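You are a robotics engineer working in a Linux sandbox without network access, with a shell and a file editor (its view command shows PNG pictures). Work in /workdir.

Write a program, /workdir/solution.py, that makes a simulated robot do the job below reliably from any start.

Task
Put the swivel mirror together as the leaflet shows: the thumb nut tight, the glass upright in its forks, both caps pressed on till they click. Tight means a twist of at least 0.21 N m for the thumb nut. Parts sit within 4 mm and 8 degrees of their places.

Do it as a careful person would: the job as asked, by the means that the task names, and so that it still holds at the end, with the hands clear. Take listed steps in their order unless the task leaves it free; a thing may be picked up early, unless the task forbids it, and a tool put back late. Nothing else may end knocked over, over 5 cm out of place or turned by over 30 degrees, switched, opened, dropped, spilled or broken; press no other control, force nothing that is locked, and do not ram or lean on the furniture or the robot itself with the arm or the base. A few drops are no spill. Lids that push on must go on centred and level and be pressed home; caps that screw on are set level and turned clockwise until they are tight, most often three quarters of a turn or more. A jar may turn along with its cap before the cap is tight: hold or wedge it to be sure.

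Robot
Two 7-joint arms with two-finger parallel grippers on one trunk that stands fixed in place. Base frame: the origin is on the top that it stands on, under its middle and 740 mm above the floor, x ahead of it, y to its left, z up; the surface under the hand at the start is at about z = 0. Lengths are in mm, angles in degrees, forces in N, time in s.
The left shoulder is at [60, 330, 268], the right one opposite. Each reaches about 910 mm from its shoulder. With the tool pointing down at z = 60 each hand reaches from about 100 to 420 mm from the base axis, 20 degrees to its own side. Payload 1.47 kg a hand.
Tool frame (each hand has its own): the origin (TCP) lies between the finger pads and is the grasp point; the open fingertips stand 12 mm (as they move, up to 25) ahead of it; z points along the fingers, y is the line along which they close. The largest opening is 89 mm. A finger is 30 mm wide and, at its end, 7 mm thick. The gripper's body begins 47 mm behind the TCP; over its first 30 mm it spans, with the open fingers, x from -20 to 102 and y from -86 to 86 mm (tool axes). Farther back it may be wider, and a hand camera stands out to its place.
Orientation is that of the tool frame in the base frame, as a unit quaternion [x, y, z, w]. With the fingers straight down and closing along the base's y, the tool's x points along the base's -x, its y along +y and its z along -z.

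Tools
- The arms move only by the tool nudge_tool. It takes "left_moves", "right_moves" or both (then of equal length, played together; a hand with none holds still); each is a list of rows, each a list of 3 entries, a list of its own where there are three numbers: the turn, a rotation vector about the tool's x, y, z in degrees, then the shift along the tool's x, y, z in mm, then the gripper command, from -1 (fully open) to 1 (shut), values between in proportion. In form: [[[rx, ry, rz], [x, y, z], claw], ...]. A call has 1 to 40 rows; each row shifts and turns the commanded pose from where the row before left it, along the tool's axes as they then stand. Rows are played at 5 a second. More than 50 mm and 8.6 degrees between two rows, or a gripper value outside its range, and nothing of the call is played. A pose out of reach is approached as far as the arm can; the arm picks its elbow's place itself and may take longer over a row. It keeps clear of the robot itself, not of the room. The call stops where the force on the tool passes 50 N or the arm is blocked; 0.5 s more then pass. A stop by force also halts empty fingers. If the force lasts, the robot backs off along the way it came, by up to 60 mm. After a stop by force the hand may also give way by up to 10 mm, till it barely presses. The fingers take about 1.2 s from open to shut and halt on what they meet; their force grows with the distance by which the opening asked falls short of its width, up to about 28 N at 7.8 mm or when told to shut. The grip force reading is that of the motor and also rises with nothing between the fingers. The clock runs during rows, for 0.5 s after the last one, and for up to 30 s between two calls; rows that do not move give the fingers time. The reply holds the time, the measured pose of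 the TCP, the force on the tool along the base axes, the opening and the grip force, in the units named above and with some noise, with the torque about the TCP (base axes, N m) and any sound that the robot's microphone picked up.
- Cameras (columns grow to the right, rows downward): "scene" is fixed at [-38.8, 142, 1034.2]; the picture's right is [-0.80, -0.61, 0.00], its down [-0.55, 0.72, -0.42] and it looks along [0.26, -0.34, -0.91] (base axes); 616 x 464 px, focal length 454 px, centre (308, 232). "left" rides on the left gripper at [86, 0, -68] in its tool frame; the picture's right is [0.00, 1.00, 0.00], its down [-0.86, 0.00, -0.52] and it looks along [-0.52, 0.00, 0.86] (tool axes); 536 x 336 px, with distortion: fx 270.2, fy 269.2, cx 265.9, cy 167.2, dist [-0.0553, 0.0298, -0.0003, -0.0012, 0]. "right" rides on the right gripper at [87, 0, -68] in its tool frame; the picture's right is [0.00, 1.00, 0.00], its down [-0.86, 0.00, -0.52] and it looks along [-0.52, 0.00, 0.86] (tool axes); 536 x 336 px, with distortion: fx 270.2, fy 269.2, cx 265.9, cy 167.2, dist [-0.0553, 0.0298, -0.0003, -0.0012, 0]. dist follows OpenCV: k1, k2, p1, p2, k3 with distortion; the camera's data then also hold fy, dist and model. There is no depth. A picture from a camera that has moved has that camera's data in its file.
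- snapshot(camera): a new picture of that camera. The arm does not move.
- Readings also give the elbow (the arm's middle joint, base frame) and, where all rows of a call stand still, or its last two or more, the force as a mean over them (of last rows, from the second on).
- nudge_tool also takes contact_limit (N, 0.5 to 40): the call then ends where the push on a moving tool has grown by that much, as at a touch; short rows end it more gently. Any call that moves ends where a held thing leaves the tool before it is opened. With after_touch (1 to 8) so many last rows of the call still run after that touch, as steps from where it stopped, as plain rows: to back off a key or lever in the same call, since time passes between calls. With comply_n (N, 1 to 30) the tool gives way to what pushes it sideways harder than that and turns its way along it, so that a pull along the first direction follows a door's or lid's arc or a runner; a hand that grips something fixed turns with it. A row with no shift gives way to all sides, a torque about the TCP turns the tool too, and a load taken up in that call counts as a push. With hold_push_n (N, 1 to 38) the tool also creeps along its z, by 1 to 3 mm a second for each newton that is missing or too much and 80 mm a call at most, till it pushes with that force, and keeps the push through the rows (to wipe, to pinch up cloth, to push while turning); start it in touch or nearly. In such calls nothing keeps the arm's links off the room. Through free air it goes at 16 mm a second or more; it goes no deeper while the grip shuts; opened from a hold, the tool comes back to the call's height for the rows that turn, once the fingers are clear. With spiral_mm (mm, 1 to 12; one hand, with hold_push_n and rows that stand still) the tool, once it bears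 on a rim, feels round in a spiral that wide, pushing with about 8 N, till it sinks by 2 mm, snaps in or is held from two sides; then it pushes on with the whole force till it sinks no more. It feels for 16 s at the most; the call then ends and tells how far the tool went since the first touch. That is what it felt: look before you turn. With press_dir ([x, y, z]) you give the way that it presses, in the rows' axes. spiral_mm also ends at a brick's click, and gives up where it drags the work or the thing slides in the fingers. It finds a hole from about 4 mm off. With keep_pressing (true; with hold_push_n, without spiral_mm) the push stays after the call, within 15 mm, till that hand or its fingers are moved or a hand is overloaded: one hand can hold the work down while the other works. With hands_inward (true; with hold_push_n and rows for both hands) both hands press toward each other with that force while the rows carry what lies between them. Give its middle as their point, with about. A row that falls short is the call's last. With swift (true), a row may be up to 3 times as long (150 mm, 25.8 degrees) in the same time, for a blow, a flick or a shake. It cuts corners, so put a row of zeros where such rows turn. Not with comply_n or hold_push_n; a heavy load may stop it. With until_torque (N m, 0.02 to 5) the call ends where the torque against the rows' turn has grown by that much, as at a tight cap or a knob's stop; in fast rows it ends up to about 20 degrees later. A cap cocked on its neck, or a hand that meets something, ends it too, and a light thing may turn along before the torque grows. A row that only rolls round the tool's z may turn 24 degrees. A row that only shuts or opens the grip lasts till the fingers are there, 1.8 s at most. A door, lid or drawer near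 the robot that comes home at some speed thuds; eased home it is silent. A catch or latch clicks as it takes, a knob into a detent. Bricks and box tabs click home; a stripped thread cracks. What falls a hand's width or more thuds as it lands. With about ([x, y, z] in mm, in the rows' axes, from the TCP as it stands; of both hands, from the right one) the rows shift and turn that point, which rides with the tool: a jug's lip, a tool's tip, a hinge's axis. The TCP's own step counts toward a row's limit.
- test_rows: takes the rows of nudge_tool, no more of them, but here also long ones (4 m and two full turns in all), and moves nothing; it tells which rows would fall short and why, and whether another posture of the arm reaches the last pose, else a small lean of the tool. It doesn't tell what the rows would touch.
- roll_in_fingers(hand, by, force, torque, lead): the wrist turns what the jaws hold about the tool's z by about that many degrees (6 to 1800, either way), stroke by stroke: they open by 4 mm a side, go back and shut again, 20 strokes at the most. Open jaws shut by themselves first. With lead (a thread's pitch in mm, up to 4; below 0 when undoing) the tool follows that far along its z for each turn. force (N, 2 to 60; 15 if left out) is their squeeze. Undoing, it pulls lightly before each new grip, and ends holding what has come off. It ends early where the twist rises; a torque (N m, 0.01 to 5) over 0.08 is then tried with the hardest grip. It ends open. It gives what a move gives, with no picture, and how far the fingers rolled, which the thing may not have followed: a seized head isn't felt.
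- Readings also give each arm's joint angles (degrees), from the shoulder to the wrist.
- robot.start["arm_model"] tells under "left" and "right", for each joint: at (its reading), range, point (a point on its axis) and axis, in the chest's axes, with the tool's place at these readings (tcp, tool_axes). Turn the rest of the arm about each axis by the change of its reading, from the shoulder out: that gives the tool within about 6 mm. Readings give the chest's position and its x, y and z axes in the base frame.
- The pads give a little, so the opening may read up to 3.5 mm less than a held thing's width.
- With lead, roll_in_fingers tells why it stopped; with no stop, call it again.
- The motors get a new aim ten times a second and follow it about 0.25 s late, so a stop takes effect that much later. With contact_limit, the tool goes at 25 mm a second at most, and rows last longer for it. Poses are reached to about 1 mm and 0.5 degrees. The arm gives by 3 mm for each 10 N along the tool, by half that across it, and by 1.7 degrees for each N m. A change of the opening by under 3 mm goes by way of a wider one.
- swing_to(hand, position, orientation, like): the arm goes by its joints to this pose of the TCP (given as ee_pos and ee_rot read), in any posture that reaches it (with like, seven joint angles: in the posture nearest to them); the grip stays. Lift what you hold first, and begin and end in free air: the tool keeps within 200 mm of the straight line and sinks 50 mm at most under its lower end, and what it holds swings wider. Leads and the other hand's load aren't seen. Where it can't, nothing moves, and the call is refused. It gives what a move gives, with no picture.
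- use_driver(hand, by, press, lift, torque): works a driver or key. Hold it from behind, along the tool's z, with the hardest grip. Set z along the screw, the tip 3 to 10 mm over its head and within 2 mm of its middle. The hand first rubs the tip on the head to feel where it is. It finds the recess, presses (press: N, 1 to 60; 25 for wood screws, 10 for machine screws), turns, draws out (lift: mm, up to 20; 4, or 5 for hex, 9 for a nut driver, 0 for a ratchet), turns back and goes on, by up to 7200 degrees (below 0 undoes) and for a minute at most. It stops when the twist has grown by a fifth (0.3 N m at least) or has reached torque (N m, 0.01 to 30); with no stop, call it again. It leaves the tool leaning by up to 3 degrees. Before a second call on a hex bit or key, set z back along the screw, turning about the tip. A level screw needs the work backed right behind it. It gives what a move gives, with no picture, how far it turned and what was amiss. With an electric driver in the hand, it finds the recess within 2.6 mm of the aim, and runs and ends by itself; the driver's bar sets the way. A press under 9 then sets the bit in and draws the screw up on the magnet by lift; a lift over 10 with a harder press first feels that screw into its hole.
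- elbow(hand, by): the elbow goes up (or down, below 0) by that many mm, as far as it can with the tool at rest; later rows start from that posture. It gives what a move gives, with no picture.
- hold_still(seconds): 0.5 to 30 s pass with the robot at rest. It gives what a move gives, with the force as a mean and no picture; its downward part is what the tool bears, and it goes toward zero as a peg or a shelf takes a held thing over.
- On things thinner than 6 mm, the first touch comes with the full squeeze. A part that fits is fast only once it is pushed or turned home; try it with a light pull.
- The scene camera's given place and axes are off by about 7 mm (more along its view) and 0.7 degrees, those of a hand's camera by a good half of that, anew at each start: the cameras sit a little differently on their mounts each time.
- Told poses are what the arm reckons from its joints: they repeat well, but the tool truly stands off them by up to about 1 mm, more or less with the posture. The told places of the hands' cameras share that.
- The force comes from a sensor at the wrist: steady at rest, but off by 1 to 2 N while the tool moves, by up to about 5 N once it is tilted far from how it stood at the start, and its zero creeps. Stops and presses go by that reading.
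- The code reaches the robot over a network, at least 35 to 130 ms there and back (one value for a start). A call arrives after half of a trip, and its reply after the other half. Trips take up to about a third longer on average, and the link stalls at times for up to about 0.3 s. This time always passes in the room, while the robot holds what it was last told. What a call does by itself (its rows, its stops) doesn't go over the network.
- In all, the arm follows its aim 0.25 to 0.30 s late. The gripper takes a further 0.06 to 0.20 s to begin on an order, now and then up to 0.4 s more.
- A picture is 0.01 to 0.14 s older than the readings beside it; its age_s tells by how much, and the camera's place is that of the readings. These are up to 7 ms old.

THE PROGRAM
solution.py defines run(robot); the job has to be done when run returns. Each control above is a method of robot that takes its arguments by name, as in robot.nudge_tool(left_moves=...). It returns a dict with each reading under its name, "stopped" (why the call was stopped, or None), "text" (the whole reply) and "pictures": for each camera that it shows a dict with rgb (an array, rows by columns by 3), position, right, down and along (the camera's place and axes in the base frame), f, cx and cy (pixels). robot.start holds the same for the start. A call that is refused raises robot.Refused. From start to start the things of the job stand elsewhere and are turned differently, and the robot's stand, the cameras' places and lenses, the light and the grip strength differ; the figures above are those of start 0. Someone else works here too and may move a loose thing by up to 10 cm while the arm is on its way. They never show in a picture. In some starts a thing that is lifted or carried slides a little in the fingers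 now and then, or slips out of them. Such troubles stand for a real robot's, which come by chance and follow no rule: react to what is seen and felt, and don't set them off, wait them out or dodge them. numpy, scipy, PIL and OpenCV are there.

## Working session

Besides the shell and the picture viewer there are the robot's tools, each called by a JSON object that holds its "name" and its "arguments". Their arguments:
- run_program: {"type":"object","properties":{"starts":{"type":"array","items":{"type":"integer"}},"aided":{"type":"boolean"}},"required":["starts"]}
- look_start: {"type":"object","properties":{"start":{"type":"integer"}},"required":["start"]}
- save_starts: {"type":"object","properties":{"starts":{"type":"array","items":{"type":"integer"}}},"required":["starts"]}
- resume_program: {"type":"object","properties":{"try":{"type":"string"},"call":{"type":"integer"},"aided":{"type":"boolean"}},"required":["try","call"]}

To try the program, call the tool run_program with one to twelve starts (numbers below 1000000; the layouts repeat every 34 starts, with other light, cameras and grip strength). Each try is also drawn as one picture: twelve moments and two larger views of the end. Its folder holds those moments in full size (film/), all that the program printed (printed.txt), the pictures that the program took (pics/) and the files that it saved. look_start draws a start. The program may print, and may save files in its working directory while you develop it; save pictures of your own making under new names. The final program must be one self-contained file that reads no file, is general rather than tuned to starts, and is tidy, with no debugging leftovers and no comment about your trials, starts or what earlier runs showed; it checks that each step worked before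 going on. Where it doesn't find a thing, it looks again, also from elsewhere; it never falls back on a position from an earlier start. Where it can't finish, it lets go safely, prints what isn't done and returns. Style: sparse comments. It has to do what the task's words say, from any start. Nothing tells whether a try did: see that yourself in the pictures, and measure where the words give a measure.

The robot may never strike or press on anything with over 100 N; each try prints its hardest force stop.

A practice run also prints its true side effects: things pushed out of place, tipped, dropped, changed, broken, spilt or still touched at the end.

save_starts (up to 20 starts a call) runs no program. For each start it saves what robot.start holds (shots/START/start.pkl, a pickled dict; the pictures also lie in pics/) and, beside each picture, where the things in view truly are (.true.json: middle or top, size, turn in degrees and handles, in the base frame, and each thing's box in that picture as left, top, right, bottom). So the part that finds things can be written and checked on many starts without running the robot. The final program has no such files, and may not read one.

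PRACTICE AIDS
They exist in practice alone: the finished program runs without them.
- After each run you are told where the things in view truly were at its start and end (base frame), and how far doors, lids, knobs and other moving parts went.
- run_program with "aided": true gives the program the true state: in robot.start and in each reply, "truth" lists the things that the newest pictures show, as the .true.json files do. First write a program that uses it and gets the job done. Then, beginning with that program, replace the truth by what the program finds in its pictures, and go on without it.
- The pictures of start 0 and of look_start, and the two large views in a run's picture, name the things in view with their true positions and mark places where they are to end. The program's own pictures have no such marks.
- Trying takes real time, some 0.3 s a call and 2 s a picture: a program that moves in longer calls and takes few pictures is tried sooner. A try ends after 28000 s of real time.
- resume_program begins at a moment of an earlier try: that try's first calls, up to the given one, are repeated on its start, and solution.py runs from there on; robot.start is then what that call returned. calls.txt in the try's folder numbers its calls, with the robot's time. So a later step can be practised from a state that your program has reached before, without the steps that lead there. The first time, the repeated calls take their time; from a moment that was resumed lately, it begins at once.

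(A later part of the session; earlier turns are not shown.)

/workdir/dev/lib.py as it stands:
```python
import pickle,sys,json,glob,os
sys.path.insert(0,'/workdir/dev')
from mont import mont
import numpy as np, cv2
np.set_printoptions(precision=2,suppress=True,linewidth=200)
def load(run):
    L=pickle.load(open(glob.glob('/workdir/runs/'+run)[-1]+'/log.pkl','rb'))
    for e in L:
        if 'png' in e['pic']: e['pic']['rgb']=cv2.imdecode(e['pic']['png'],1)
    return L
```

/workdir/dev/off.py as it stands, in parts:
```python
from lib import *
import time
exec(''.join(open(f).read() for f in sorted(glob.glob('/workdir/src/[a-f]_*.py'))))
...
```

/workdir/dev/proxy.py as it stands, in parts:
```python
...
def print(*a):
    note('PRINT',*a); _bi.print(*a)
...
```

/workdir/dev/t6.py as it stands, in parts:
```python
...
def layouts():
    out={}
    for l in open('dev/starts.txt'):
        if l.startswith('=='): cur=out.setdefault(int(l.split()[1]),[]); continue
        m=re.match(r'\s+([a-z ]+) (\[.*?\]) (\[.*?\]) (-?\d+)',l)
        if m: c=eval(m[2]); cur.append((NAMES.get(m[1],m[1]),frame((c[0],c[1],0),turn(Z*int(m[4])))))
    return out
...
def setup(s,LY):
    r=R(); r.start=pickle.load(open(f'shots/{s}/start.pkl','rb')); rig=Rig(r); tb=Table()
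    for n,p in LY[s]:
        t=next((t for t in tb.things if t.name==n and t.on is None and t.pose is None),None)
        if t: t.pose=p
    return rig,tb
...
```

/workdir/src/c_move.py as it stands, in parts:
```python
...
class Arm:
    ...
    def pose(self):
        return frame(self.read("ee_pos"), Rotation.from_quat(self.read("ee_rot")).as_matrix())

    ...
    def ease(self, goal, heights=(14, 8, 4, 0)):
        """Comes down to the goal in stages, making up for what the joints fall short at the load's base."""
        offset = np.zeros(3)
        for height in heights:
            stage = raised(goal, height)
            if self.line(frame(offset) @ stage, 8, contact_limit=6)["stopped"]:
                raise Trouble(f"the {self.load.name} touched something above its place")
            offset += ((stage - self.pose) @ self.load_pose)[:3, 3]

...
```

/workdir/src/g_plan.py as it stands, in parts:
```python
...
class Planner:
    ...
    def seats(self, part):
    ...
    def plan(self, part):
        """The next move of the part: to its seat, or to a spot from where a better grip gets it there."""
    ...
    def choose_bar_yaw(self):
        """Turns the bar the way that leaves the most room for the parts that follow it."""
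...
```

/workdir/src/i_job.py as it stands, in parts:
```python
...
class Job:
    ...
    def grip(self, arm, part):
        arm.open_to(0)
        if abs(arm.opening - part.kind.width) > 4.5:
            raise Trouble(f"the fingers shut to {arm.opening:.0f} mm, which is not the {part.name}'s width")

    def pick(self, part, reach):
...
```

```bash
cd /workdir && sed -i 's/^import time$/import time\ndef note(*a): pass/' dev/off.py && cat > dev/t8.py <<'EOF'
from t6 import *
import t6
t6.note=lambda *a: print('   ',*a)
LY=layouts()
for s in eval(sys.argv[1]):
    rig,tb=setup(s,LY); pl=Planner(rig,tb); o=[]; t0=time.time()
    tb.spots=np.array(list(product(range(50,600,20),range(-450,450,20),[0.])))
    for part in tb.parts:
        if part is tb.bar and part.pose is not None: t=time.time(); pl.choose_bar_yaw(); o.append('yaw %d t%.0f'%(pl.bar_yaw,time.time()-t))
        seat=pl.seats(part)[0]
        if part.pose is None: o.append(part.name[:4]+':?')
        else:
          for k in range(3):
            p=pl.plan(part); seat=p.seat or seat
            o.append(part.name[:4]+(':%s%.0f/%.0f'%(p.pick.arm.name[0],np.degrees(np.arcsin(p.pick.grip[2,0])),p.cost) if p.pick else ':NONE'+str(part.pose[:2,3])))
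            if seat.base is not None: break
            o.append('relay'+str(seat.pose[:2,3])); part.on,part.local=None,seat.local
        part.on,part.local=seat.base,seat.local
    print(s,*[x for x in o if not re.search(r'[lr]-?0/[23]$',x)],'t%.0f'%(time.time()-t0),flush=True)
EOF
OMP_NUM_THREADS=1 python3 dev/t8.py "[0,1,4,9,10,19,20,25]"
```

```text
    bar yaws [28.8  28.92 28.83 29.09 29.64 30.94 28.99 28.84 28.88]
0 dish:r42/6 slee:l0/5 yaw 0 t15 cros:r0/5 post:r-15/4 cap:l0/6 cap:r0/4 t18
    bar yaws [67.84 67.81 67.95 67.89 68.53 67.97 67.86 68.73 68.73]
1 dish:l42/5 yaw 20 t9 cros:r0/5 thum:r-15/16 relay[290. -30.] post:l15/4 cap:r0/5 cap:r55/18 relay[450.  70.] cap:r0/4 t18
    bar yaws [44.81 45.73 46.07 45.19 45.11 44.85 44.69 44.32 44.4 ]
4 dish:l42/5 slee:? yaw 160 t18 cros:l0/5 thum:? post:l30/6 post:l30/5 glas:? cap:r-32/18 relay[410. -10.] cap:r0/4 cap:r0/5 t37
    bar yaws [42.31 41.8  41.93 41.96 41.88 41.74 41.71 42.48 43.25]
9 dish:l42/7 slee:l15/5 yaw 120 t9 cros:l0/6 thum:l-15/14 relay[290. 430.] cap:l0/4 cap:? t11
    bar yaws [26.56 20.76 19.79 20.35 22.65 20.93 20.36 20.94 40.05]
10 dish:l42/5 yaw 40 t10 cros:r0/5 glas:? cap:r0/5 cap:l-15/6 t12
19 dish:r42/6 slee:l0/5 cros:? thum:r30/17 relay[310. 430.] cap:l0/4 cap:l0/4 t16
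    bar yaws [46.72 45.65 45.59 45.65 45.75 45.76 46.76 48.96 49.13]
20 dish:r42/5 yaw 40 t12 cros:l0/5 thum:l-32/18 relay[ 310. -150.] cap:r0/4 cap:r0/4 t25
    bar yaws [46.53 47.51 47.75 47.64 46.63 46.53 46.37 46.03 46.06]
25 dish:l42/5 yaw 160 t9 cros:l0/5 thum:l0/4 glas:l15/3 cap:l0/4 cap:r55/20 relay[ 590. -310.] cap:r0/4 t16
```

{"name": "run_program", "arguments": {"starts": [102,103,104,105,106,107], "aided": true}}

```text
start 102: the program ran to its end; ended at 274 s after 163 calls; force stops 0; side effects: none; picture: runs/014_start102/film.png
truly, at the start (base frame, mm): mirror foot middle [203.0, -139.0, 62.0], turned -161.0 degrees; trinket dish middle [308.0, 195.0, 9.0], turned 119.0 degrees; stem sleeve middle [77.0, -95.0, 30.0], turned 19.0 degrees; cross bar middle [378.0, -71.0, 8.0], turned -124.0 degrees; fork post middle [207.0, -341.0, 61.0], turned -97.0 degrees; fork post middle [199.0, -404.0, 61.0], turned -97.0 degrees; round mirror middle [347.0, -440.0, 64.0], turned -83.0 degrees; post cap middle [205.0, -263.0, 11.0], turned 102.0 degrees; post cap middle [415.0, -367.0, 11.0], turned -47.0 degrees; leaflet middle [604.0, -66.0, 133.0], turned -86.0 degrees; mirror holder middle [348.0, -440.0, 15.0], turned -83.0 degrees
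truly, at the end (base frame, mm): mirror foot middle [203.0, -139.0, 62.0], turned -161.0 degrees; trinket dish middle [203.0, -138.0, 27.0], turned 168.0 degrees; stem sleeve middle [203.0, -139.0, 66.0], turned 107.0 degrees; cross bar middle [202.0, -138.0, 104.0], turned -40.0 degrees; fork post middle [207.0, -341.0, 61.0], turned -97.0 degrees; fork post middle [199.0, -404.0, 61.0], turned -97.0 degrees; round mirror middle [347.0, -440.0, 64.0], turned -83.0 degrees; thumb nut middle [190.0, 263.0, 8.0], turned 33.0 degrees; post cap middle [205.0, -263.0, 11.0], turned 102.0 degrees; post cap middle [415.0, -367.0, 11.0], turned -47.0 degrees; leaflet middle [604.0, -66.0, 133.0], turned -86.0 degrees
the dish is not where it was
swing_to was refused: it found no way there; nothing moved
the right arm has no clear way
the right arm has no clear way
the right arm has no clear way
the right arm has no clear way
the right arm has no clear way
the right arm has no clear way
Not done: fit the thumb nut; tighten the thumb nut; fit the post; fit the post; fit the glass; fit the cap; fit the cap; set the glass upright

start 103: the program ran to its end; ended at 122 s after 81 calls; force stops 0; side effects: none; picture: runs/014_start103/film.png
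truly, at the start (base frame, mm): mirror foot middle [470.0, -102.0, 62.0], turned 56.0 degrees; trinket dish middle [255.0, -143.0, 9.0], turned 87.0 degrees; stem sleeve middle [145.0, -207.0, 30.0], turned 164.0 degrees; cross bar middle [293.0, 34.0, 8.0], turned 67.0 degrees; fork post middle [657.0, 30.0, 61.0], turned -31.0 degrees; fork post middle [712.0, -3.0, 61.0], turned -31.0 degrees; round mirror middle [612.0, 135.0, 64.0], turned 9.0 degrees; thumb nut middle [103.0, 43.0, 8.0], turned -14.0 degrees; post cap middle [870.0, -37.0, 11.0], turned 178.0 degrees; post cap middle [591.0, -170.0, 11.0], turned -58.0 degrees; leaflet middle [425.0, 320.0, 133.0], turned -5.0 degrees; mirror holder middle [613.0, 135.0, 15.0], turned 9.0 degrees; post holder middle [685.0, 13.0, 9.0], turned -31.0 degrees
truly, at the end (base frame, mm): mirror foot middle [470.0, -102.0, 62.0], turned 56.0 degrees; trinket dish middle [469.0, -102.0, 27.0], turned 94.0 degrees; stem sleeve middle [145.0, -207.0, 30.0], turned 164.0 degrees; cross bar middle [293.0, 34.0, 8.0], turned 67.0 degrees; fork post middle [657.0, 30.0, 61.0], turned -31.0 degrees; fork post middle [712.0, -3.0, 61.0], turned -31.0 degrees; round mirror middle [612.0, 135.0, 64.0], turned 9.0 degrees; thumb nut middle [103.0, 43.0, 8.0], turned -14.0 degrees; post cap middle [870.0, -37.0, 11.0], turned 178.0 degrees; post cap middle [591.0, -170.0, 11.0], turned -58.0 degrees; post holder middle [685.0, 13.0, 9.0], turned -31.0 degrees; mirror holder middle [613.0, 135.0, 15.0], turned 9.0 degrees; leaflet middle [425.0, 320.0, 133.0], turned -5.0 degrees
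swing_to was refused: it found no way there; nothing moved
the left arm has no clear way
the left arm has no clear way
the left arm has no clear way
the left arm has no clear way
the left arm has no clear way
the left arm has no clear way
Not done: fit the sleeve; fit the cross bar; fit the thumb nut; tighten the thumb nut; fit the post; fit the post; fit the glass; fit the cap; fit the cap; set the glass upright

start 104: the program ran to its end; ended at 1275 s after 1078 calls; force stops 0; side effects: none; picture: runs/014_start104/film.png
truly, at the start (base frame, mm): mirror foot middle [451.0, 133.0, 62.0], turned 77.0 degrees; trinket dish middle [190.0, 198.0, 9.0], turned -153.0 degrees; stem sleeve middle [369.0, 339.0, 30.0], turned 60.0 degrees; cross bar middle [462.0, 365.0, 8.0], turned 90.0 degrees; fork post middle [260.0, 54.0, 61.0], turned -115.0 degrees; fork post middle [232.0, -3.0, 61.0], turned -115.0 degrees; round mirror middle [480.0, -65.0, 64.0], turned -62.0 degrees; thumb nut middle [318.0, 147.0, 8.0], turned 46.0 degrees; post cap middle [113.0, -171.0, 11.0], turned -48.0 degrees; post cap middle [297.0, -321.0, 11.0], turned 141.0 degrees; mirror holder middle [480.0, -66.0, 15.0], turned -62.0 degrees; post holder middle [246.0, 25.0, 9.0], turned -115.0 degrees; leaflet middle [655.0, 147.0, 133.0], turned -86.0 degrees; clipboard middle [630.0, -380.0, 9.0], turned -96.0 degrees
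truly, at the end (base frame, mm): mirror foot middle [451.0, 129.0, 62.0], turned 73.0 degrees; trinket dish middle [451.0, 130.0, 27.0], turned 159.0 degrees; stem sleeve middle [451.0, 129.0, 66.0], turned 30.0 degrees; cross bar middle [451.0, 129.0, 104.0], turned -65.0 degrees; fork post middle [419.0, 196.0, 154.0], turned -64.0 degrees; fork post middle [483.0, 62.0, 154.0], turned -65.0 degrees; round mirror middle [452.0, 128.0, 194.0], turned -64.0 degrees; thumb nut middle [451.0, 129.0, 119.0], turned -164.0 degrees; post cap middle [113.0, -171.0, 11.0], turned -48.0 degrees; post cap middle [483.0, 62.0, 214.0], turned 157.0 degrees; leaflet middle [655.0, 147.0, 133.0], turned -86.0 degrees; mirror holder middle [481.0, -65.0, 15.0], turned -62.0 degrees; post holder middle [249.0, 26.0, 9.0], turned -115.0 degrees
the thumb nut didn't take the thread
the cap didn't click
the cap didn't click
the cap didn't click
the cap didn't click
the left arm has no clear way
the left arm has no clear way
the left arm has no clear way
the left arm has no clear way
the left arm has no clear way
the left arm has no clear way
Not done: fit the cap; set the glass upright

start 105: the program ran to its end; ended at 179 s after 119 calls; force stops 0; side effects: none; picture: runs/014_start105/film.png
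truly, at the start (base frame, mm): mirror foot middle [421.0, -253.0, 62.0], turned 114.0 degrees; trinket dish middle [312.0, -3.0, 9.0], turned 87.0 degrees; stem sleeve middle [186.0, -16.0, 30.0], turned -100.0 degrees; cross bar middle [230.0, 251.0, 8.0], turned 105.0 degrees; fork post middle [198.0, -323.0, 61.0], turned -85.0 degrees; fork post middle [204.0, -387.0, 61.0], turned -85.0 degrees; round mirror middle [391.0, -470.0, 64.0], turned -89.0 degrees; thumb nut middle [458.0, 62.0, 8.0], turned 145.0 degrees; post cap middle [258.0, -252.0, 11.0], turned -132.0 degrees; post cap middle [301.0, -461.0, 11.0], turned -20.0 degrees; mirror holder middle [391.0, -470.0, 15.0], turned -89.0 degrees; post holder middle [201.0, -355.0, 9.0], turned -85.0 degrees; leaflet middle [674.0, -207.0, 133.0], turned -94.0 degrees
truly, at the end (base frame, mm): mirror foot middle [421.0, -253.0, 62.0], turned 114.0 degrees; trinket dish middle [312.0, -3.0, 9.0], turned 87.0 degrees; stem sleeve middle [186.0, -16.0, 30.0], turned -100.0 degrees; cross bar middle [230.0, 251.0, 8.0], turned 105.0 degrees; fork post middle [198.0, -323.0, 61.0], turned -85.0 degrees; fork post middle [204.0, -387.0, 61.0], turned -85.0 degrees; round mirror middle [391.0, -470.0, 64.0], turned -89.0 degrees; thumb nut middle [458.0, 62.0, 8.0], turned 145.0 degrees; post cap middle [258.0, -252.0, 11.0], turned -132.0 degrees; post cap middle [301.0, -461.0, 11.0], turned -20.0 degrees; post holder middle [201.0, -355.0, 9.0], turned -85.0 degrees; mirror holder middle [391.0, -470.0, 15.0], turned -89.0 degrees; leaflet middle [674.0, -207.0, 133.0], turned -94.0 degrees
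the dish is not where it was
the dish is not where it was
the dish is not where it was
the dish is not where it was
the dish is not where it was
the dish is not where it was
Not done: fit the dish; fit the sleeve; fit the cross bar; fit the thumb nut; tighten the thumb nut; fit the post; fit the post; fit the glass; fit the cap; fit the cap; set the glass upright

start 106: the program ran to its end; ended at 288 s after 179 calls; force stops 0; side effects: none; picture: runs/014_start106/film.png
truly, at the start (base frame, mm): mirror foot middle [315.0, -275.0, 62.0], turned 43.0 degrees; trinket dish middle [207.0, -86.0, 9.0], turned -2.0 degrees; stem sleeve middle [192.0, -184.0, 30.0], turned 135.0 degrees; cross bar middle [281.0, 88.0, 8.0], turned 129.0 degrees; fork post middle [179.0, -338.0, 61.0], turned -91.0 degrees; fork post middle [179.0, -402.0, 61.0], turned -91.0 degrees; round mirror middle [380.0, -492.0, 64.0], turned -90.0 degrees; thumb nut middle [9.0, 94.0, 8.0], turned -60.0 degrees; post cap middle [211.0, -519.0, 11.0], turned -11.0 degrees; post cap middle [97.0, -437.0, 11.0], turned 158.0 degrees; leaflet middle [553.0, -337.0, 133.0], turned -100.0 degrees
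truly, at the end (base frame, mm): mirror foot middle [315.0, -275.0, 62.0], turned 43.0 degrees; trinket dish middle [315.0, -275.0, 27.0], turned 13.0 degrees; stem sleeve middle [315.0, -276.0, 66.0], turned 155.0 degrees; cross bar middle [314.0, -275.0, 104.0], turned 160.0 degrees; fork post middle [179.0, -338.0, 61.0], turned -91.0 degrees; fork post middle [179.0, -402.0, 61.0], turned -91.0 degrees; round mirror middle [380.0, -492.0, 64.0], turned -90.0 degrees; thumb nut middle [70.0, -150.0, 8.0], turned -70.0 degrees; post cap middle [211.0, -519.0, 11.0], turned -11.0 degrees; post cap middle [97.0, -437.0, 11.0], turned 158.0 degrees
the left arm has no clear way
the left arm has no clear way
the left arm has no clear way
the left arm has no clear way
the left arm has no clear way
the left arm has no clear way
Not done: fit the thumb nut; tighten the thumb nut; fit the post; fit the post; fit the glass; fit the cap; fit the cap; set the glass upright

start 107: the program ran to its end; ended at 612 s after 405 calls; force stops 0; side effects: none; picture: runs/014_start107/film.png
truly, at the start (base frame, mm): mirror foot middle [364.0, 112.0, 62.0], turned 176.0 degrees; trinket dish middle [347.0, 501.0, 9.0], turned 177.0 degrees; stem sleeve middle [465.0, 161.0, 30.0], turned -3.0 degrees; cross bar middle [283.0, 357.0, 8.0], turned 20.0 degrees; fork post middle [204.0, 73.0, 61.0], turned -117.0 degrees; fork post middle [175.0, 16.0, 61.0], turned -117.0 degrees; round mirror middle [447.0, -67.0, 64.0], turned -86.0 degrees; thumb nut middle [303.0, 234.0, 8.0], turned 29.0 degrees; post cap middle [244.0, 139.0, 11.0], turned -80.0 degrees; post cap middle [415.0, -274.0, 11.0], turned 173.0 degrees; mirror holder middle [447.0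, -68.0, 15.0], turned -86.0 degrees; leaflet middle [616.0, 115.0, 133.0], turned -97.0 degrees; post holder middle [189.0, 45.0, 9.0], turned -117.0 degrees
truly, at the end (base frame, mm): mirror foot middle [364.0, 112.0, 62.0], turned 175.0 degrees; trinket dish middle [364.0, 112.0, 27.0], turned -162.0 degrees; stem sleeve middle [364.0, 111.0, 66.0], turned 8.0 degrees; cross bar middle [364.0, 112.0, 104.0], turned -122.0 degrees; fork post middle [403.0, 175.0, 154.0], turned -123.0 degrees; fork post middle [325.0, 49.0, 154.0], turned -122.0 degrees; round mirror middle [365.0, 112.0, 194.0], turned -122.0 degrees; thumb nut middle [364.0, 112.0, 119.0], turned 168.0 degrees; post cap middle [325.0, 49.0, 214.0], turned -94.0 degrees; post cap middle [403.0, 175.0, 214.0], turned -137.0 degrees; leaflet middle [616.0, 115.0, 133.0], turned -97.0 degrees; mirror holder middle [447.0, -68.0, 15.0], turned -86.0 degrees; post holder middle [189.0, 45.0, 9.0], turned -117.0 degrees
the right arm has no clear way
the right arm has no clear way
The mirror is put together.
```

```bash
cd /workdir; grep -v -e SNAP -e "hold_ " -e " swing " -e "ease/line" -e "open_to" runs/014_start107/trace.txt | sed "s/\.0\([],]\)/\1/g; s/, /,/g; s/'//g; s/contact_limit/cl/; s/ T \[[^]]*,\([^],]*\)\]/ Tz \1/; s/  */ /g; s/nudge //" | cut -c1-170 | awk 'NR>8' | grep -v -e wind_back -e "tighten/line" -e back_out -e "reach_for/line"
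```

```text
found post holder 0.91 [190.27 44.74 0. ] 62.88
found cross bar 0.90 [284.62 356.05 0. ] -160.39
found thumb nut 0.99 [303.73 234.66 0. ] 75.80
found cap 0.92 [243.66 138.78 0. ] 176.17
found cap 0.92 [ 415.38 -275.79 0. ] 143.22
found foot 0.91 [364.98 110.07 0. ] -154.96
found sleeve 0.87 [466.15 160.13 0. ] 107.99
found leaflet 0.87 [616.29 114.33 -0. ] -96.25
DONE find the parts
PLAN dish left 5.89 tilt 42.00 seat [364.98 110.07 18. ]
 fit dish q 1.00 at [346.85 501.01 0.15] 72.34 moved [-0.77 -0.19 0.1 ] [-0. -0. -0.] bare 0.00
 fit dish q 1.00 at [346.88 501.14 -0.02] 72.34 moved [ 0.03 0.13 -0.17] [ 0. -0. -0.] bare 0.00
 gauge dish q 1.00 shift [-0.16 -0. -0.24] 0.19
 gauge dish q 1.00 shift [-0.25 -0. -0. ] -0.00
 gauge dish q 0.98 shift [-0.14 -0. -0.06] -0.10
 gauge dish q 0.97 shift [-0.16 -0. -0. ] -0.00
 gauge dish q 0.98 shift [ 0.13 -0. -0.27] 0.36
 gauge dish q 0.99 shift [ 0.03 -0. -0. ] -0.00
 seat seen 0.00
 fit foot q 0.94 at [364.55 112.45 -0.49] -154.96 moved [-0.42 2.38 -0.49] [-0. 0. 0.] bare 0.00
 goal [364.55 112.45 17.51] tcp [360.86 116.14 51.79]
#55 81/152 l lower/rise/line {cl: 4.0} [360.3,116.5,142.3] F [1.4,0.2,-0.9] Tz -0.13 op 23.20 27.60 
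#56 85/162 l lower/rise/line {cl: 4.0} [359.6,116.8,62.2] F [1.5,-1,0.2] Tz -0.14 op 22.40 28.20 
#57 88/168 l lower/rise/line {cl: 4.0} [359.7,116.7,52] F [1,0.6,0.7] Tz -0.13 op 22.40 28.10 STOP row 11 (left hand): touch
 lowered [-1.01 0.65 0.22]
 seated [-1.01 0.65 0.22]
 fit foot q 0.89 at [364.81 112.95 -0.8 ] -154.96 moved [ 0.25 0.5 -0.31] [-0. 0. -0.] bare 0.00
 fit dish q 0.98 at [364.68 112.95 18.1 ] 0.00 moved [-0.12 0. 0.9 ] [ 0.28 0.11 -0. ] bare 0.00
DONE fit the dish
PLAN sleeve right 3.37 tilt 0.00 seat [364.81 112.95 35.2 ]
 fit sleeve q 1.00 at [464.85 160.79 -0.18] 107.99 moved [-1.3 0.66 -0.18] [-0. 0. -0.] bare 0.00
 fit sleeve q 1.00 at [464.68 160.66 -0.54] 107.99 moved [-0.16 -0.13 -0.35] [-0. -0. 0.] bare 0.00
 gauge sleeve q 0.99 shift [ 0.08 -0. -0.49] -0.73
 gauge sleeve q 0.99 shift [-0.07 -0. 0. ] -0.00
 gauge sleeve q 1.00 shift [ 0.19 -0. -0.35] -0.57
 gauge sleeve q 1.00 shift [ 0.08 -0. 0. ] -0.00
 gauge sleeve q 1.00 shift [ 0.16 -0. -0.46] -0.65
 gauge sleeve q 1.00 shift [-0.02 -0. 0. ] -0.00
 seat seen 1.00
 fit foot q 0.91 at [363.48 111.21 -0.68] -154.96 moved [-1.32 -1.74 0.12] [-0. -0. 0.] bare 0.00
 goal [363.48 111.21 35.32] tcp [363.76 111.69 89.26]
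#85 125/236 r lower/rise/line {cl: 4.0} [363.8,111.5,160.5] F [-0.2,0,-0.2] Tz 0 op 22.00 28.00 
#86 129/243 r lower/rise/line {cl: 4.0} [363.5,111.6,99] F [-0.1,0.4,-0.4] Tz 0 op 22.00 27.60 
#87 132/249 r lower/rise/line {cl: 4.0} [364.1,111.7,89.5] F [-0.2,0.1,0.6] Tz 0 op 22.00 28.00 STOP row 11 (right hand): touch
 lowered [0.46 0.1 0.24]
 seated [0.46 0.1 0.24]
 fit foot q 0.94 at [363.71 111.26 -0.48] -154.96 moved [0.23 0.05 0.2 ] [0. 0. 0.] bare 0.00
 fit sleeve q 1.00 at [363.93 110.95 35.69] -0.00 moved [ 0.22 -0.31 0.17] [-0.12 0.04 -0. ] bare 0.00
DONE fit the sleeve
bar yaws [27.55 26.18 25.06 24.88 25.32 26.32 27.56 26.82 29.7 ]
PLAN cross bar right 6.97 tilt 15.00 seat [363.71 111.26 95.52]
PRINT the right arm has no clear way
bar yaws [27.45 25.95 24.76 24.58 25.02 26.15 27.51 26.82 29.69]
PLAN cross bar right 6.67 tilt 15.00 seat [363.71 111.26 95.52]
PRINT the right arm has no clear way
bar yaws [27.55 26.18 25.14 25.05 25.33 26.32 27.56 26.82 29.7 ]
PLAN cross bar left 7.14 tilt -15.00 seat [363.71 111.26 95.52]
 fit cross bar q 1.00 at [283.32 356.66 -0.6 ] -160.44 moved [-0.68 0.21 -0.23] [ 0. -0. -0.05] bare 0.00
 fit cross bar q 1.00 at [283.16 356.56 -0.43] -160.44 moved [-0.16 -0.11 0.17] [ 0. -0. 0.] bare 0.00
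 gauge cross bar q 1.00 shift [-0.07 -0. -0.22] -0.32
 gauge cross bar q 0.89 shift [ 0.08 -0. 0. ] -0.00
 gauge cross bar q 0.99 shift [-0.15 -0. -0.22] -0.32
 gauge cross bar q 0.89 shift [ 0.01 -0. 0. ] -0.00
 gauge cross bar q 0.98 shift [0.53 0. 2.26] -0.55
 gauge cross bar q 0.61 shift [ 1.6 -0. 0. ] 0.00
 seat seen 0.21
 fit foot q 0.89 at [364.46 112.62 -0.38] -154.96 moved [0.75 1.36 0.1 ] [0. 0. 0.] bare 0.00
 goal [364.46 112.62 95.62] tcp [365.02 113.59 126.18]
#124 224/440 l lower/rise/line {cl: 4.0} [365.8,113.8,156] F [-1,-0.6,0] Tz -0.01 op 22.00 27.60 STOP row 8 (left hand): touch
 lowered [ 0.67 0.27 29.82]
#125 231/460 l slide_in/push/stay {hold_push_n: 4,press_dir: ..,spiral_mm: 2.5} [364.1,112.6,127.8] F [-0.8,-0.8,0] Tz -0.01 op 22.00 28.00 STOP row 3 (left hand): it san
#126 233/465 l lower/rise/line {cl: 4.0} [364.2,112.4,127.8] F [-0.9,-0.9,-0.4] Tz -0.02 op 22.00 28.10 STOP row 3 (left hand): touch
 lowered [-0.9 -1.35 1.62]
 seated [-0.9 -1.35 1.62]
 fit foot q 0.95 at [364.57 112.5 -0.4 ] -155.23 moved [ 0.11 -0.12 -0.02] [ 0. 0. -0.27] bare 0.00
 fit cross bar q 0.94 at [364.79 112.7 95.01] 59.73 moved [ 0.22 0.2 -0.59] [ 0.27 -0.18 0. ] bare 0.00
DONE fit the cross bar
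PLAN thumb nut right 2.86 tilt 0.00 seat [364.57 112.5 119.6 ]
 fit thumb nut q 0.96 at [302.7 233.95 0.06] 75.80 moved [-1.03 -0.7 0.06] [-0. 0. -0.] bare 0.00
 fit thumb nut q 0.97 at [302.66 233.96 -0.2 ] 75.80 moved [-0.04 0. -0.26] [-0. 0. -0.] bare 0.00
 gauge thumb nut q 1.00 shift [-0.15 0. -0.25] -0.58
 gauge thumb nut q 0.99 shift [-0.29 0. -0. ] -0.00
 gauge thumb nut q 1.00 shift [-0.28 0. 0.06] -0.91
 gauge thumb nut q 0.99 shift [-0.04 -0. -0. ] -0.00
 gauge thumb nut q 0.99 shift [-0.17 -0. 0.13] -0.43
 gauge thumb nut q 0.99 shift [ 0.04 -0. -0. ] -0.00
 seat seen 0.98
 fit foot q 0.91 at [363.9 111.75 -0.25] -155.17 moved [-0.67 -0.76 0.15] [-0. 0. 0.05] bare 0.00
 goal [363.9 111.75 119.75] tcp [363.88 111.73 148.45]
#156 269/523 r lower/rise/line {cl: 3} [364.1,112.3,147.9] F [-0.5,0.2,0.5] Tz -0.07 op 28.80 27.50 STOP row 9 (right hand): touch
 lowered [ 0.27 0.49 -0.55]
#157 274/540 r deliver/start_nut/stroke {until_torque: 0.12,comply_n: 1.5} [363.5,112.3,146.8] F [1.7,2.2,1.5] Tz -0.01 op 27.60 28.30 
#158 276/546 r start_nut/resists/line {cl: 3} [363.5,112.2,146.8] F [1.3,2.6,-0.2] Tz -0.03 op 27.60 27.80 STOP row 5 (right hand): touch
#159 276/548 r start_nut/resists/line [363.5,112.2,146.8] F [1.1,2.3,-0.2] Tz -0.03 op 27.60 28.00 
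 fit foot q 0.94 at [364.24 112. -0.75] -154.85 moved [ 0.35 0.25 -0.5 ] [ 0. -0. 0.32] bare 0.00
 fit thumb nut q 0.98 at [363.92 111.9 117.74] -154.85 moved [-0.32 -0.1 0.38] [ 0.32 0.05 -0. ] bare 0.00
DONE fit the thumb nut
 fit foot q 0.95 at [364.25 111.86 -0.8 ] -154.87 moved [ 0.01 -0.14 -0.05] [ 0. -0. -0.02] bare 0.00
 fit foot q 0.94 at [364.26 111.97 -0.56] -154.88 moved [0. 0.11 0.24] [ 0. -0. -0.01] bare 0.00
#173 292/573 r persist/tighten/stroke {until_torque: 0.12,comply_n: 1.5} [364.2,112.4,145.6] F [-1.2,0.6,0] Tz 0.01 op 27.60 28.30 
 stroke 14.75 False 118.05
#180 304/607 r persist/tighten/stroke {until_torque: 0.12,comply_n: 1.5} [363.7,112.2,144.8] F [-0.4,0.5,0] Tz -0.02 op 27.60 27.50 
 stroke 299.85 False 117.01
#187 317/634 r persist/tighten/stroke {until_torque: 0.12,comply_n: 1.5} [363.9,111.4,143.2] F [-0.9,-0.1,0.1] Tz -0.01 op 27.60 27.80 
 stroke 299.94 False 115.97
#194 329/659 r persist/tighten/stroke {until_torque: 0.12,comply_n: 1.5} [363.7,111.8,142.9] F [0.6,-1.2,0.5] Tz 0.02 op 27.60 27.70 
 stroke 285.04 False 114.98
#201 342/689 r persist/tighten/stroke {until_torque: 0.12,comply_n: 1.5} [363.9,111.5,140.9] F [0.1,-0.2,0.1] Tz 0.02 op 27.60 28.00 
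 stroke 299.94 False 113.94
#208 354/719 r persist/tighten/stroke {until_torque: 0.12,comply_n: 1.5} [363.9,112,140.9] F [-0.3,0.2,0.5] Tz -0.01 op 27.60 28.10 
 stroke 284.72 False 112.95
#215 367/758 r persist/tighten/stroke {until_torque: 0.12,comply_n: 1.5} [363.8,112,139.5] F [0.3,1.2,0.4] Tz -0.01 op 27.60 28.00 
 stroke 299.90 False 111.91
#222 376/778 r persist/tighten/stroke {until_torque: 0.12,comply_n: 1.5} [363.3,112,138.7] F [-1.1,-1.5,0.6] Tz -0.09 op 27.60 27.80 STOP row 7 (right hand): the torque g
 stroke 77.70 True 111.64
#229 384/790 r twist/push/stay {hold_push_n: 8,press_dir: ..} [363.2,112.3,139.9] F [-3.3,-3.8,7.7] Tz 0.01 op 27.60 28.10 
#230 388/805 r persist/tighten/twist {hold_push_n: 8,until_torque: 0.32999999999999996} [363.3,112.7,139.8] F [-1.3,0.2,-0.1] Tz -0.08 op 27.60 27.10 STOP row 9 (right ha
 nut ends at 111.64
 fit foot q 0.95 at [364. 111.28 -0.2 ] -155.57 moved [-0.26 -0.69 0.36] [-0. -0. -0.69] bare 0.00
 fit thumb nut q 0.96 at [363.88 111.2 111.54] -155.57 moved [-0.12 -0.08 -0.26] [-0.39 -0.04 -0. ] bare 0.00
DONE tighten the thumb nut
PLAN post left 2.10 tilt 0.00 seat [325.21 48.27 96.8 ]
 fit post holder q 0.67 at [189.43 44.99 -1.06] 63.20 moved [-0.18 0.74 -0.81] [ 0. -0. -0.11] bare 0.37
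 fit post holder q 0.71 at [189.35 45.37 -1.81] 63.10 moved [-0.07 0.38 -0.76] [ 0. -0. -0.09] bare 0.39
 gauge post q 0.65 shift [-0. -0. -0.68] 0.84
 gauge post q 0.68 shift [-0.32 0. 0. ] -0.00
 gauge post q 0.75 shift [-0.27 0. -0.79] 0.37
 gauge post q 0.78 shift [-0.05 0. 0. ] -0.00
 gauge post q 0.75 shift [-1.44 -0. 0.96] 0.14
 gauge post q 0.76 shift [-0.24 -0. 0. ] -0.00
 seat seen 0.75
 fit foot q 0.96 at [364.83 112.13 -0.82] -155.57 moved [ 0.83 0.84 -0.62] [ 0. -0. 0.] bare 0.00
 fit cross bar q 0.96 at [364.91 112. 95.18] 58.31 moved [ 0.08 -0.13 0. ] [ 0. -0. -0.08] bare 0.00
 goal [326.03 49.03 96.18] tcp [326.02 48.5 185.3 ]
#259 422/869 l lower/rise/line {cl: 4.0} [326,48,199.2] F [0.3,0.1,0.3] Tz 0 op 16.00 28.20 STOP row 9 (left hand): touch
 lowered [ 0.36 -0.5 13.9 ]
#260 428/884 l slide_in/push/stay {hold_push_n: 4,press_dir: ..,spiral_mm: 2.5} [325.6,49.3,184.2] F [0.1,-0.3,0.8] Tz -0.01 op 16.00 28.00 STOP row 3 (left hand): it san
 lowered [-0.53 1.31 -1.09]
 seated [-0.53 1.31 -1.09]
 fit foot q 0.87 at [364.88 112.34 -1.02] -155.56 moved [ 0.05 0.21 -0.21] [ 0. -0. 0.01] bare 0.17
 fit post q 0.63 at [325.79 49.64 95.52] 57.98 moved [-0.3 0.41 -0.46] [ 0.07 0.08 -0.34] bare 0.71
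DONE fit the post
PLAN post left 2.07 tilt 0.00 seat [403.82 175.18 95.98]
 fit post holder q 0.86 at [188.8 45.18 -1.8 ] 63.24 moved [-0.55 -0.19 0.01] [-0. 0. 0.14] bare 0.31
 fit post holder q 0.83 at [189.06 44.96 -1. ] 63.18 moved [ 0.26 -0.22 0.79] [ 0. -0. -0.06] bare 0.35
 gauge post q 0.54 shift [-1.49 -0. 0.98] 0.18
 gauge post q 0.53 shift [-0.44 -0. 0. ] -0.00
 gauge post q 0.47 shift [-1.2 -0. 0.25] -0.50
 gauge post q 0.49 shift [ 0.1 -0. 0. ] -0.00
 gauge post q 0.63 shift [-2.28 -0. 2.03] 0.49
 gauge post q 0.59 shift [-0.06 -0. 0. ] -0.00
 seat seen 0.78
 fit foot q 0.90 at [364.25 112.13 -0.61] -155.67 moved [-0.62 -0.21 0.42] [ 0. -0. -0.11] bare 0.02
 fit cross bar q 0.86 at [364.47 112.12 95.39] 58.23 moved [0.14 0.12 0. ] [-0. -0. 0.02] bare 0.09
 goal [403.44 175.04 96.39] tcp [403.67 174.79 186.9 ]
#289 461/946 l lower/rise/line {cl: 4.0} [403.9,174.6,200.4] F [-0.6,0,-0.1] Tz -0.02 op 16.00 28.10 STOP row 9 (left hand): touch
 lowered [-0.44 -0. 13.51]
#290 466/960 l slide_in/push/stay {hold_push_n: 4,press_dir: ..,spiral_mm: 2.5} [403.4,175.5,186.5] F [0.2,-0.4,0.3] Tz -0.01 op 16.00 27.90 STOP row 3 (left hand): it sa
 lowered [ 0.01 -0.1 -0.4 ]
 seated [ 0.01 -0.1 -0.4 ]
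 fit foot q 0.90 at [364.38 111.98 -0.41] -155.81 moved [ 0.12 -0.15 0.2 ] [ 0. 0. -0.15] bare 0.08
 fit post q 0.82 at [403.4 175.37 96.65] 57.79 moved [-0.32 0.59 0.06] [ 0.42 0.3 -0.29] bare 0.39
DONE fit the post
PLAN glass left 2.21 tilt 0.00 seat [364.59 111.97 133.59]
 fit glass holder q 0.92 at [447.06 -67.6 -0.3 ] 93.78 moved [-0.37 1. -0.29] [-0. -0. -0.09] bare 0.00
 fit glass holder q 0.91 at [446.92 -67.38 -0.59] 93.75 moved [-0.15 0.23 -0.29] [-0. -0. -0.03] bare 0.00
 gauge glass q 0.83 shift [-2.42 -0. -0.03] -1.55
 gauge glass q 0.82 shift [-0.66 -0. -0. ] -0.00
 gauge glass q 0.86 shift [-1.52 -0. -0.08] -1.39
 gauge glass q 0.85 shift [ 0.09 -0. -0. ] -0.00
 gauge glass q 0.89 shift [ 4.29 -0. 2.68] 3.85
 gauge glass q 0.81 shift [ 0.39 -0. 0. ] -0.00
 seat seen 0.42
 fit foot q 0.82 at [364.39 112.29 -0.63] -155.41 moved [ 0.02 0.31 -0.22] [ 0. -0. 0.4] bare 0.00
 fit cross bar q 0.76 at [364.5 111.92 95.37] 58.37 moved [-0.11 -0.36 -0. ] [ 0. 0. -0.11] bare 0.00
 goal [364.5 111.92 133.37] tcp [363.91 110.96 249.76]
#318 501/1027 l lower/rise/line {cl: 4.0} [364.5,111.3,254.2] F [-0.2,-0.1,-1.5] Tz 0 op 14.00 27.60 
#319 502/1031 l lower/rise/line {cl: 4.0} [364.5,110.4,253] F [-0.1,-0.3,0.6] Tz 0 op 14.00 27.30 STOP row 5 (left hand): touch
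 lowered [ 0.56 -0.22 3.24]
 seated [ 0.56 -0.22 3.24]
 fit foot q 0.82 at [364.29 112.59 -0.46] -155.36 moved [-0.1 0.31 0.17] [-0. -0. 0.06] bare 0.00
 fit glass q 0.87 at [364.99 112.09 133.75] 58.42 moved [ 0.59 -0.14 0.21] [-0.45 -0.11 -0.01] bare 0.00
DONE fit the glass
PLAN cap right 4.33 tilt 0.00 seat [325.66 49.18 202.54]
 fit cap q 0.91 at [243.56 138.75 -0.21] 176.17 moved [-0.1 -0.04 -0.21] [-0. -0. 0.] bare 0.00
 fit cap q 0.94 at [243.24 138.7 -0.3 ] 176.17 moved [-0.33 -0.04 -0.09] [-0. -0. -0.] bare 0.00
 gauge cap q 0.97 shift [ 0.07 -0. 0.09] 0.47
 gauge cap q 0.97 shift [ 0.11 -0. 0. ] 0.00
 gauge cap q 0.86 shift [-0.42 -0. 0.67] 0.27
 gauge cap q 0.94 shift [0.12 0. 0. ] -0.00
 gauge cap q 1.00 shift [ 0.3 -0. -1.24] 1.04
 gauge cap q 0.83 shift [-0.89 0. -0. ] 0.00
 seat seen 1.00
 fit foot q 0.81 at [363.41 112.03 -1.54] -155.27 moved [-0.88 -0.56 -1.08] [-0. -0. 0.09] bare 0.00
 fit post q 0.77 at [324.94 48.46 95.46] 58.80 moved [ 0.06 -0.11 0. ] [ 0.05 -0.11 0.28] bare 0.02
 goal [324.74 48.37 201.46] tcp [325.47 49.57 228.46]
#351 545/1112 r lower/rise/line {cl: 3} [325.5,49.8,228.9] F [-0.4,0.6,-1.2] Tz 0 op 22.80 27.60 STOP row 12 (right hand): touch heard: snap
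 lowered [0.03 0.23 0.44]
 fit foot q 0.47 at [363.68 111.95 -1.63] -155.50 moved [ 0.27 -0.08 -0.09] [-0. -0. -0.24] bare 0.29
 fit cap q 1.00 at [324.98 48.88 202.04] 58.56 moved [0.23 0.43 0.67] [ 0.18 -0.02 0. ] bare 0.00
DONE fit the cap
PLAN cap right 4.33 tilt 0.00 seat [402.69 174.54 201.37]
 fit cap q 0.86 at [ 415. -273.94 -0.24] 143.22 moved [-0.38 1.86 -0.24] [-0. 0. 0.] bare 0.00
 fit cap q 0.91 at [ 414.8 -274.05 -0.49] 143.22 moved [-0.2 -0.12 -0.25] [-0. 0. 0.] bare 0.00
 gauge cap q 0.95 shift [ 0.95 -0. -0.61] 0.43
 gauge cap q 0.89 shift [ 0.34 -0. -0. ] 0.00
 gauge cap q 1.00 shift [ 0.41 -0. -0.45] 0.84
 gauge cap q 0.92 shift [-0.12 -0. -0. ] 0.00
 gauge cap q 0.97 shift [ 0.77 0. -4.05] 0.67
 gauge cap q 0.69 shift [-2.41 -0. -0. ] 0.00
 seat seen 1.00
 fit foot q 0.71 at [363.39 110.69 -1.64] -155.55 moved [-0.29 -1.26 -0.01] [-0. 0. -0.04] bare 0.26
 fit post q 0.74 at [402.88 173.69 95.36] 58.29 moved [0.43 0.45 0. ] [-0.04 -0.12 0.05] bare 0.72
 goal [402.66 173.76 201.36] tcp [404.14 176.15 228.04]
#381 583/1179 r lower/rise/line {cl: 3} [403.5,175.7,225.8] F [-1,0.3,-0.2] Tz 0.01 op 22.80 27.50 STOP row 13 (right hand): touch heard: snap
 lowered [-0.58 -0.48 -2.24]
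 fit foot q 0.71 at [363.6 110.85 -1.49] -155.54 moved [0.21 0.15 0.15] [-0. 0. 0.] bare 0.17
 fit cap q 0.98 at [403.12 174.51 201.91] 58.29 moved [0.25 0.6 0.4 ] [-0.05 -0.05 -0. ] bare 0.00
DONE fit the cap
 fit glass q 0.61 at [372.28 105.18 133.36] 58.24 moved [ 0.59 -0.36 0.11] [-0.35 -0.57 0. ] bare 0.45
 fit foot q 0.83 at [363.57 111.14 -1.82] -155.57 moved [-0.03 0.3 -0.33] [-0. 0. -0.03] bare 0.15
 fit glass q 0.88 at [371.55 106.08 132.88] 58.21 moved [-0.7 0.61 -0.15] [0.28 0.44 0. ] bare 0.40
 glass tilt 9.14
#390 594/1196 r persist/straighten/line {cl: 4} [364.1,110.2,247.4] F [-0.3,0.6,0] Tz 0 op 69.60 0.00 
 fit glass q 0.93 at [362.68 111.57 132.12] 58.21 moved [ 0. -0. -0.] [-0. -0. -0.] bare 0.00
 fit foot q 0.91 at [363.52 111.03 -1.67] -155.67 moved [-0.06 -0.11 0.15] [-0. -0. -0.1] bare 0.00
 fit glass q 0.98 at [363.34 111.1 132.26] 58.11 moved [ 0.71 -0.35 -0.01] [-0.23 -0.37 0. ] bare 0.00
 glass tilt 0.42
DONE set the glass upright
PRINT The mirror is put together.
real 1222.30
```

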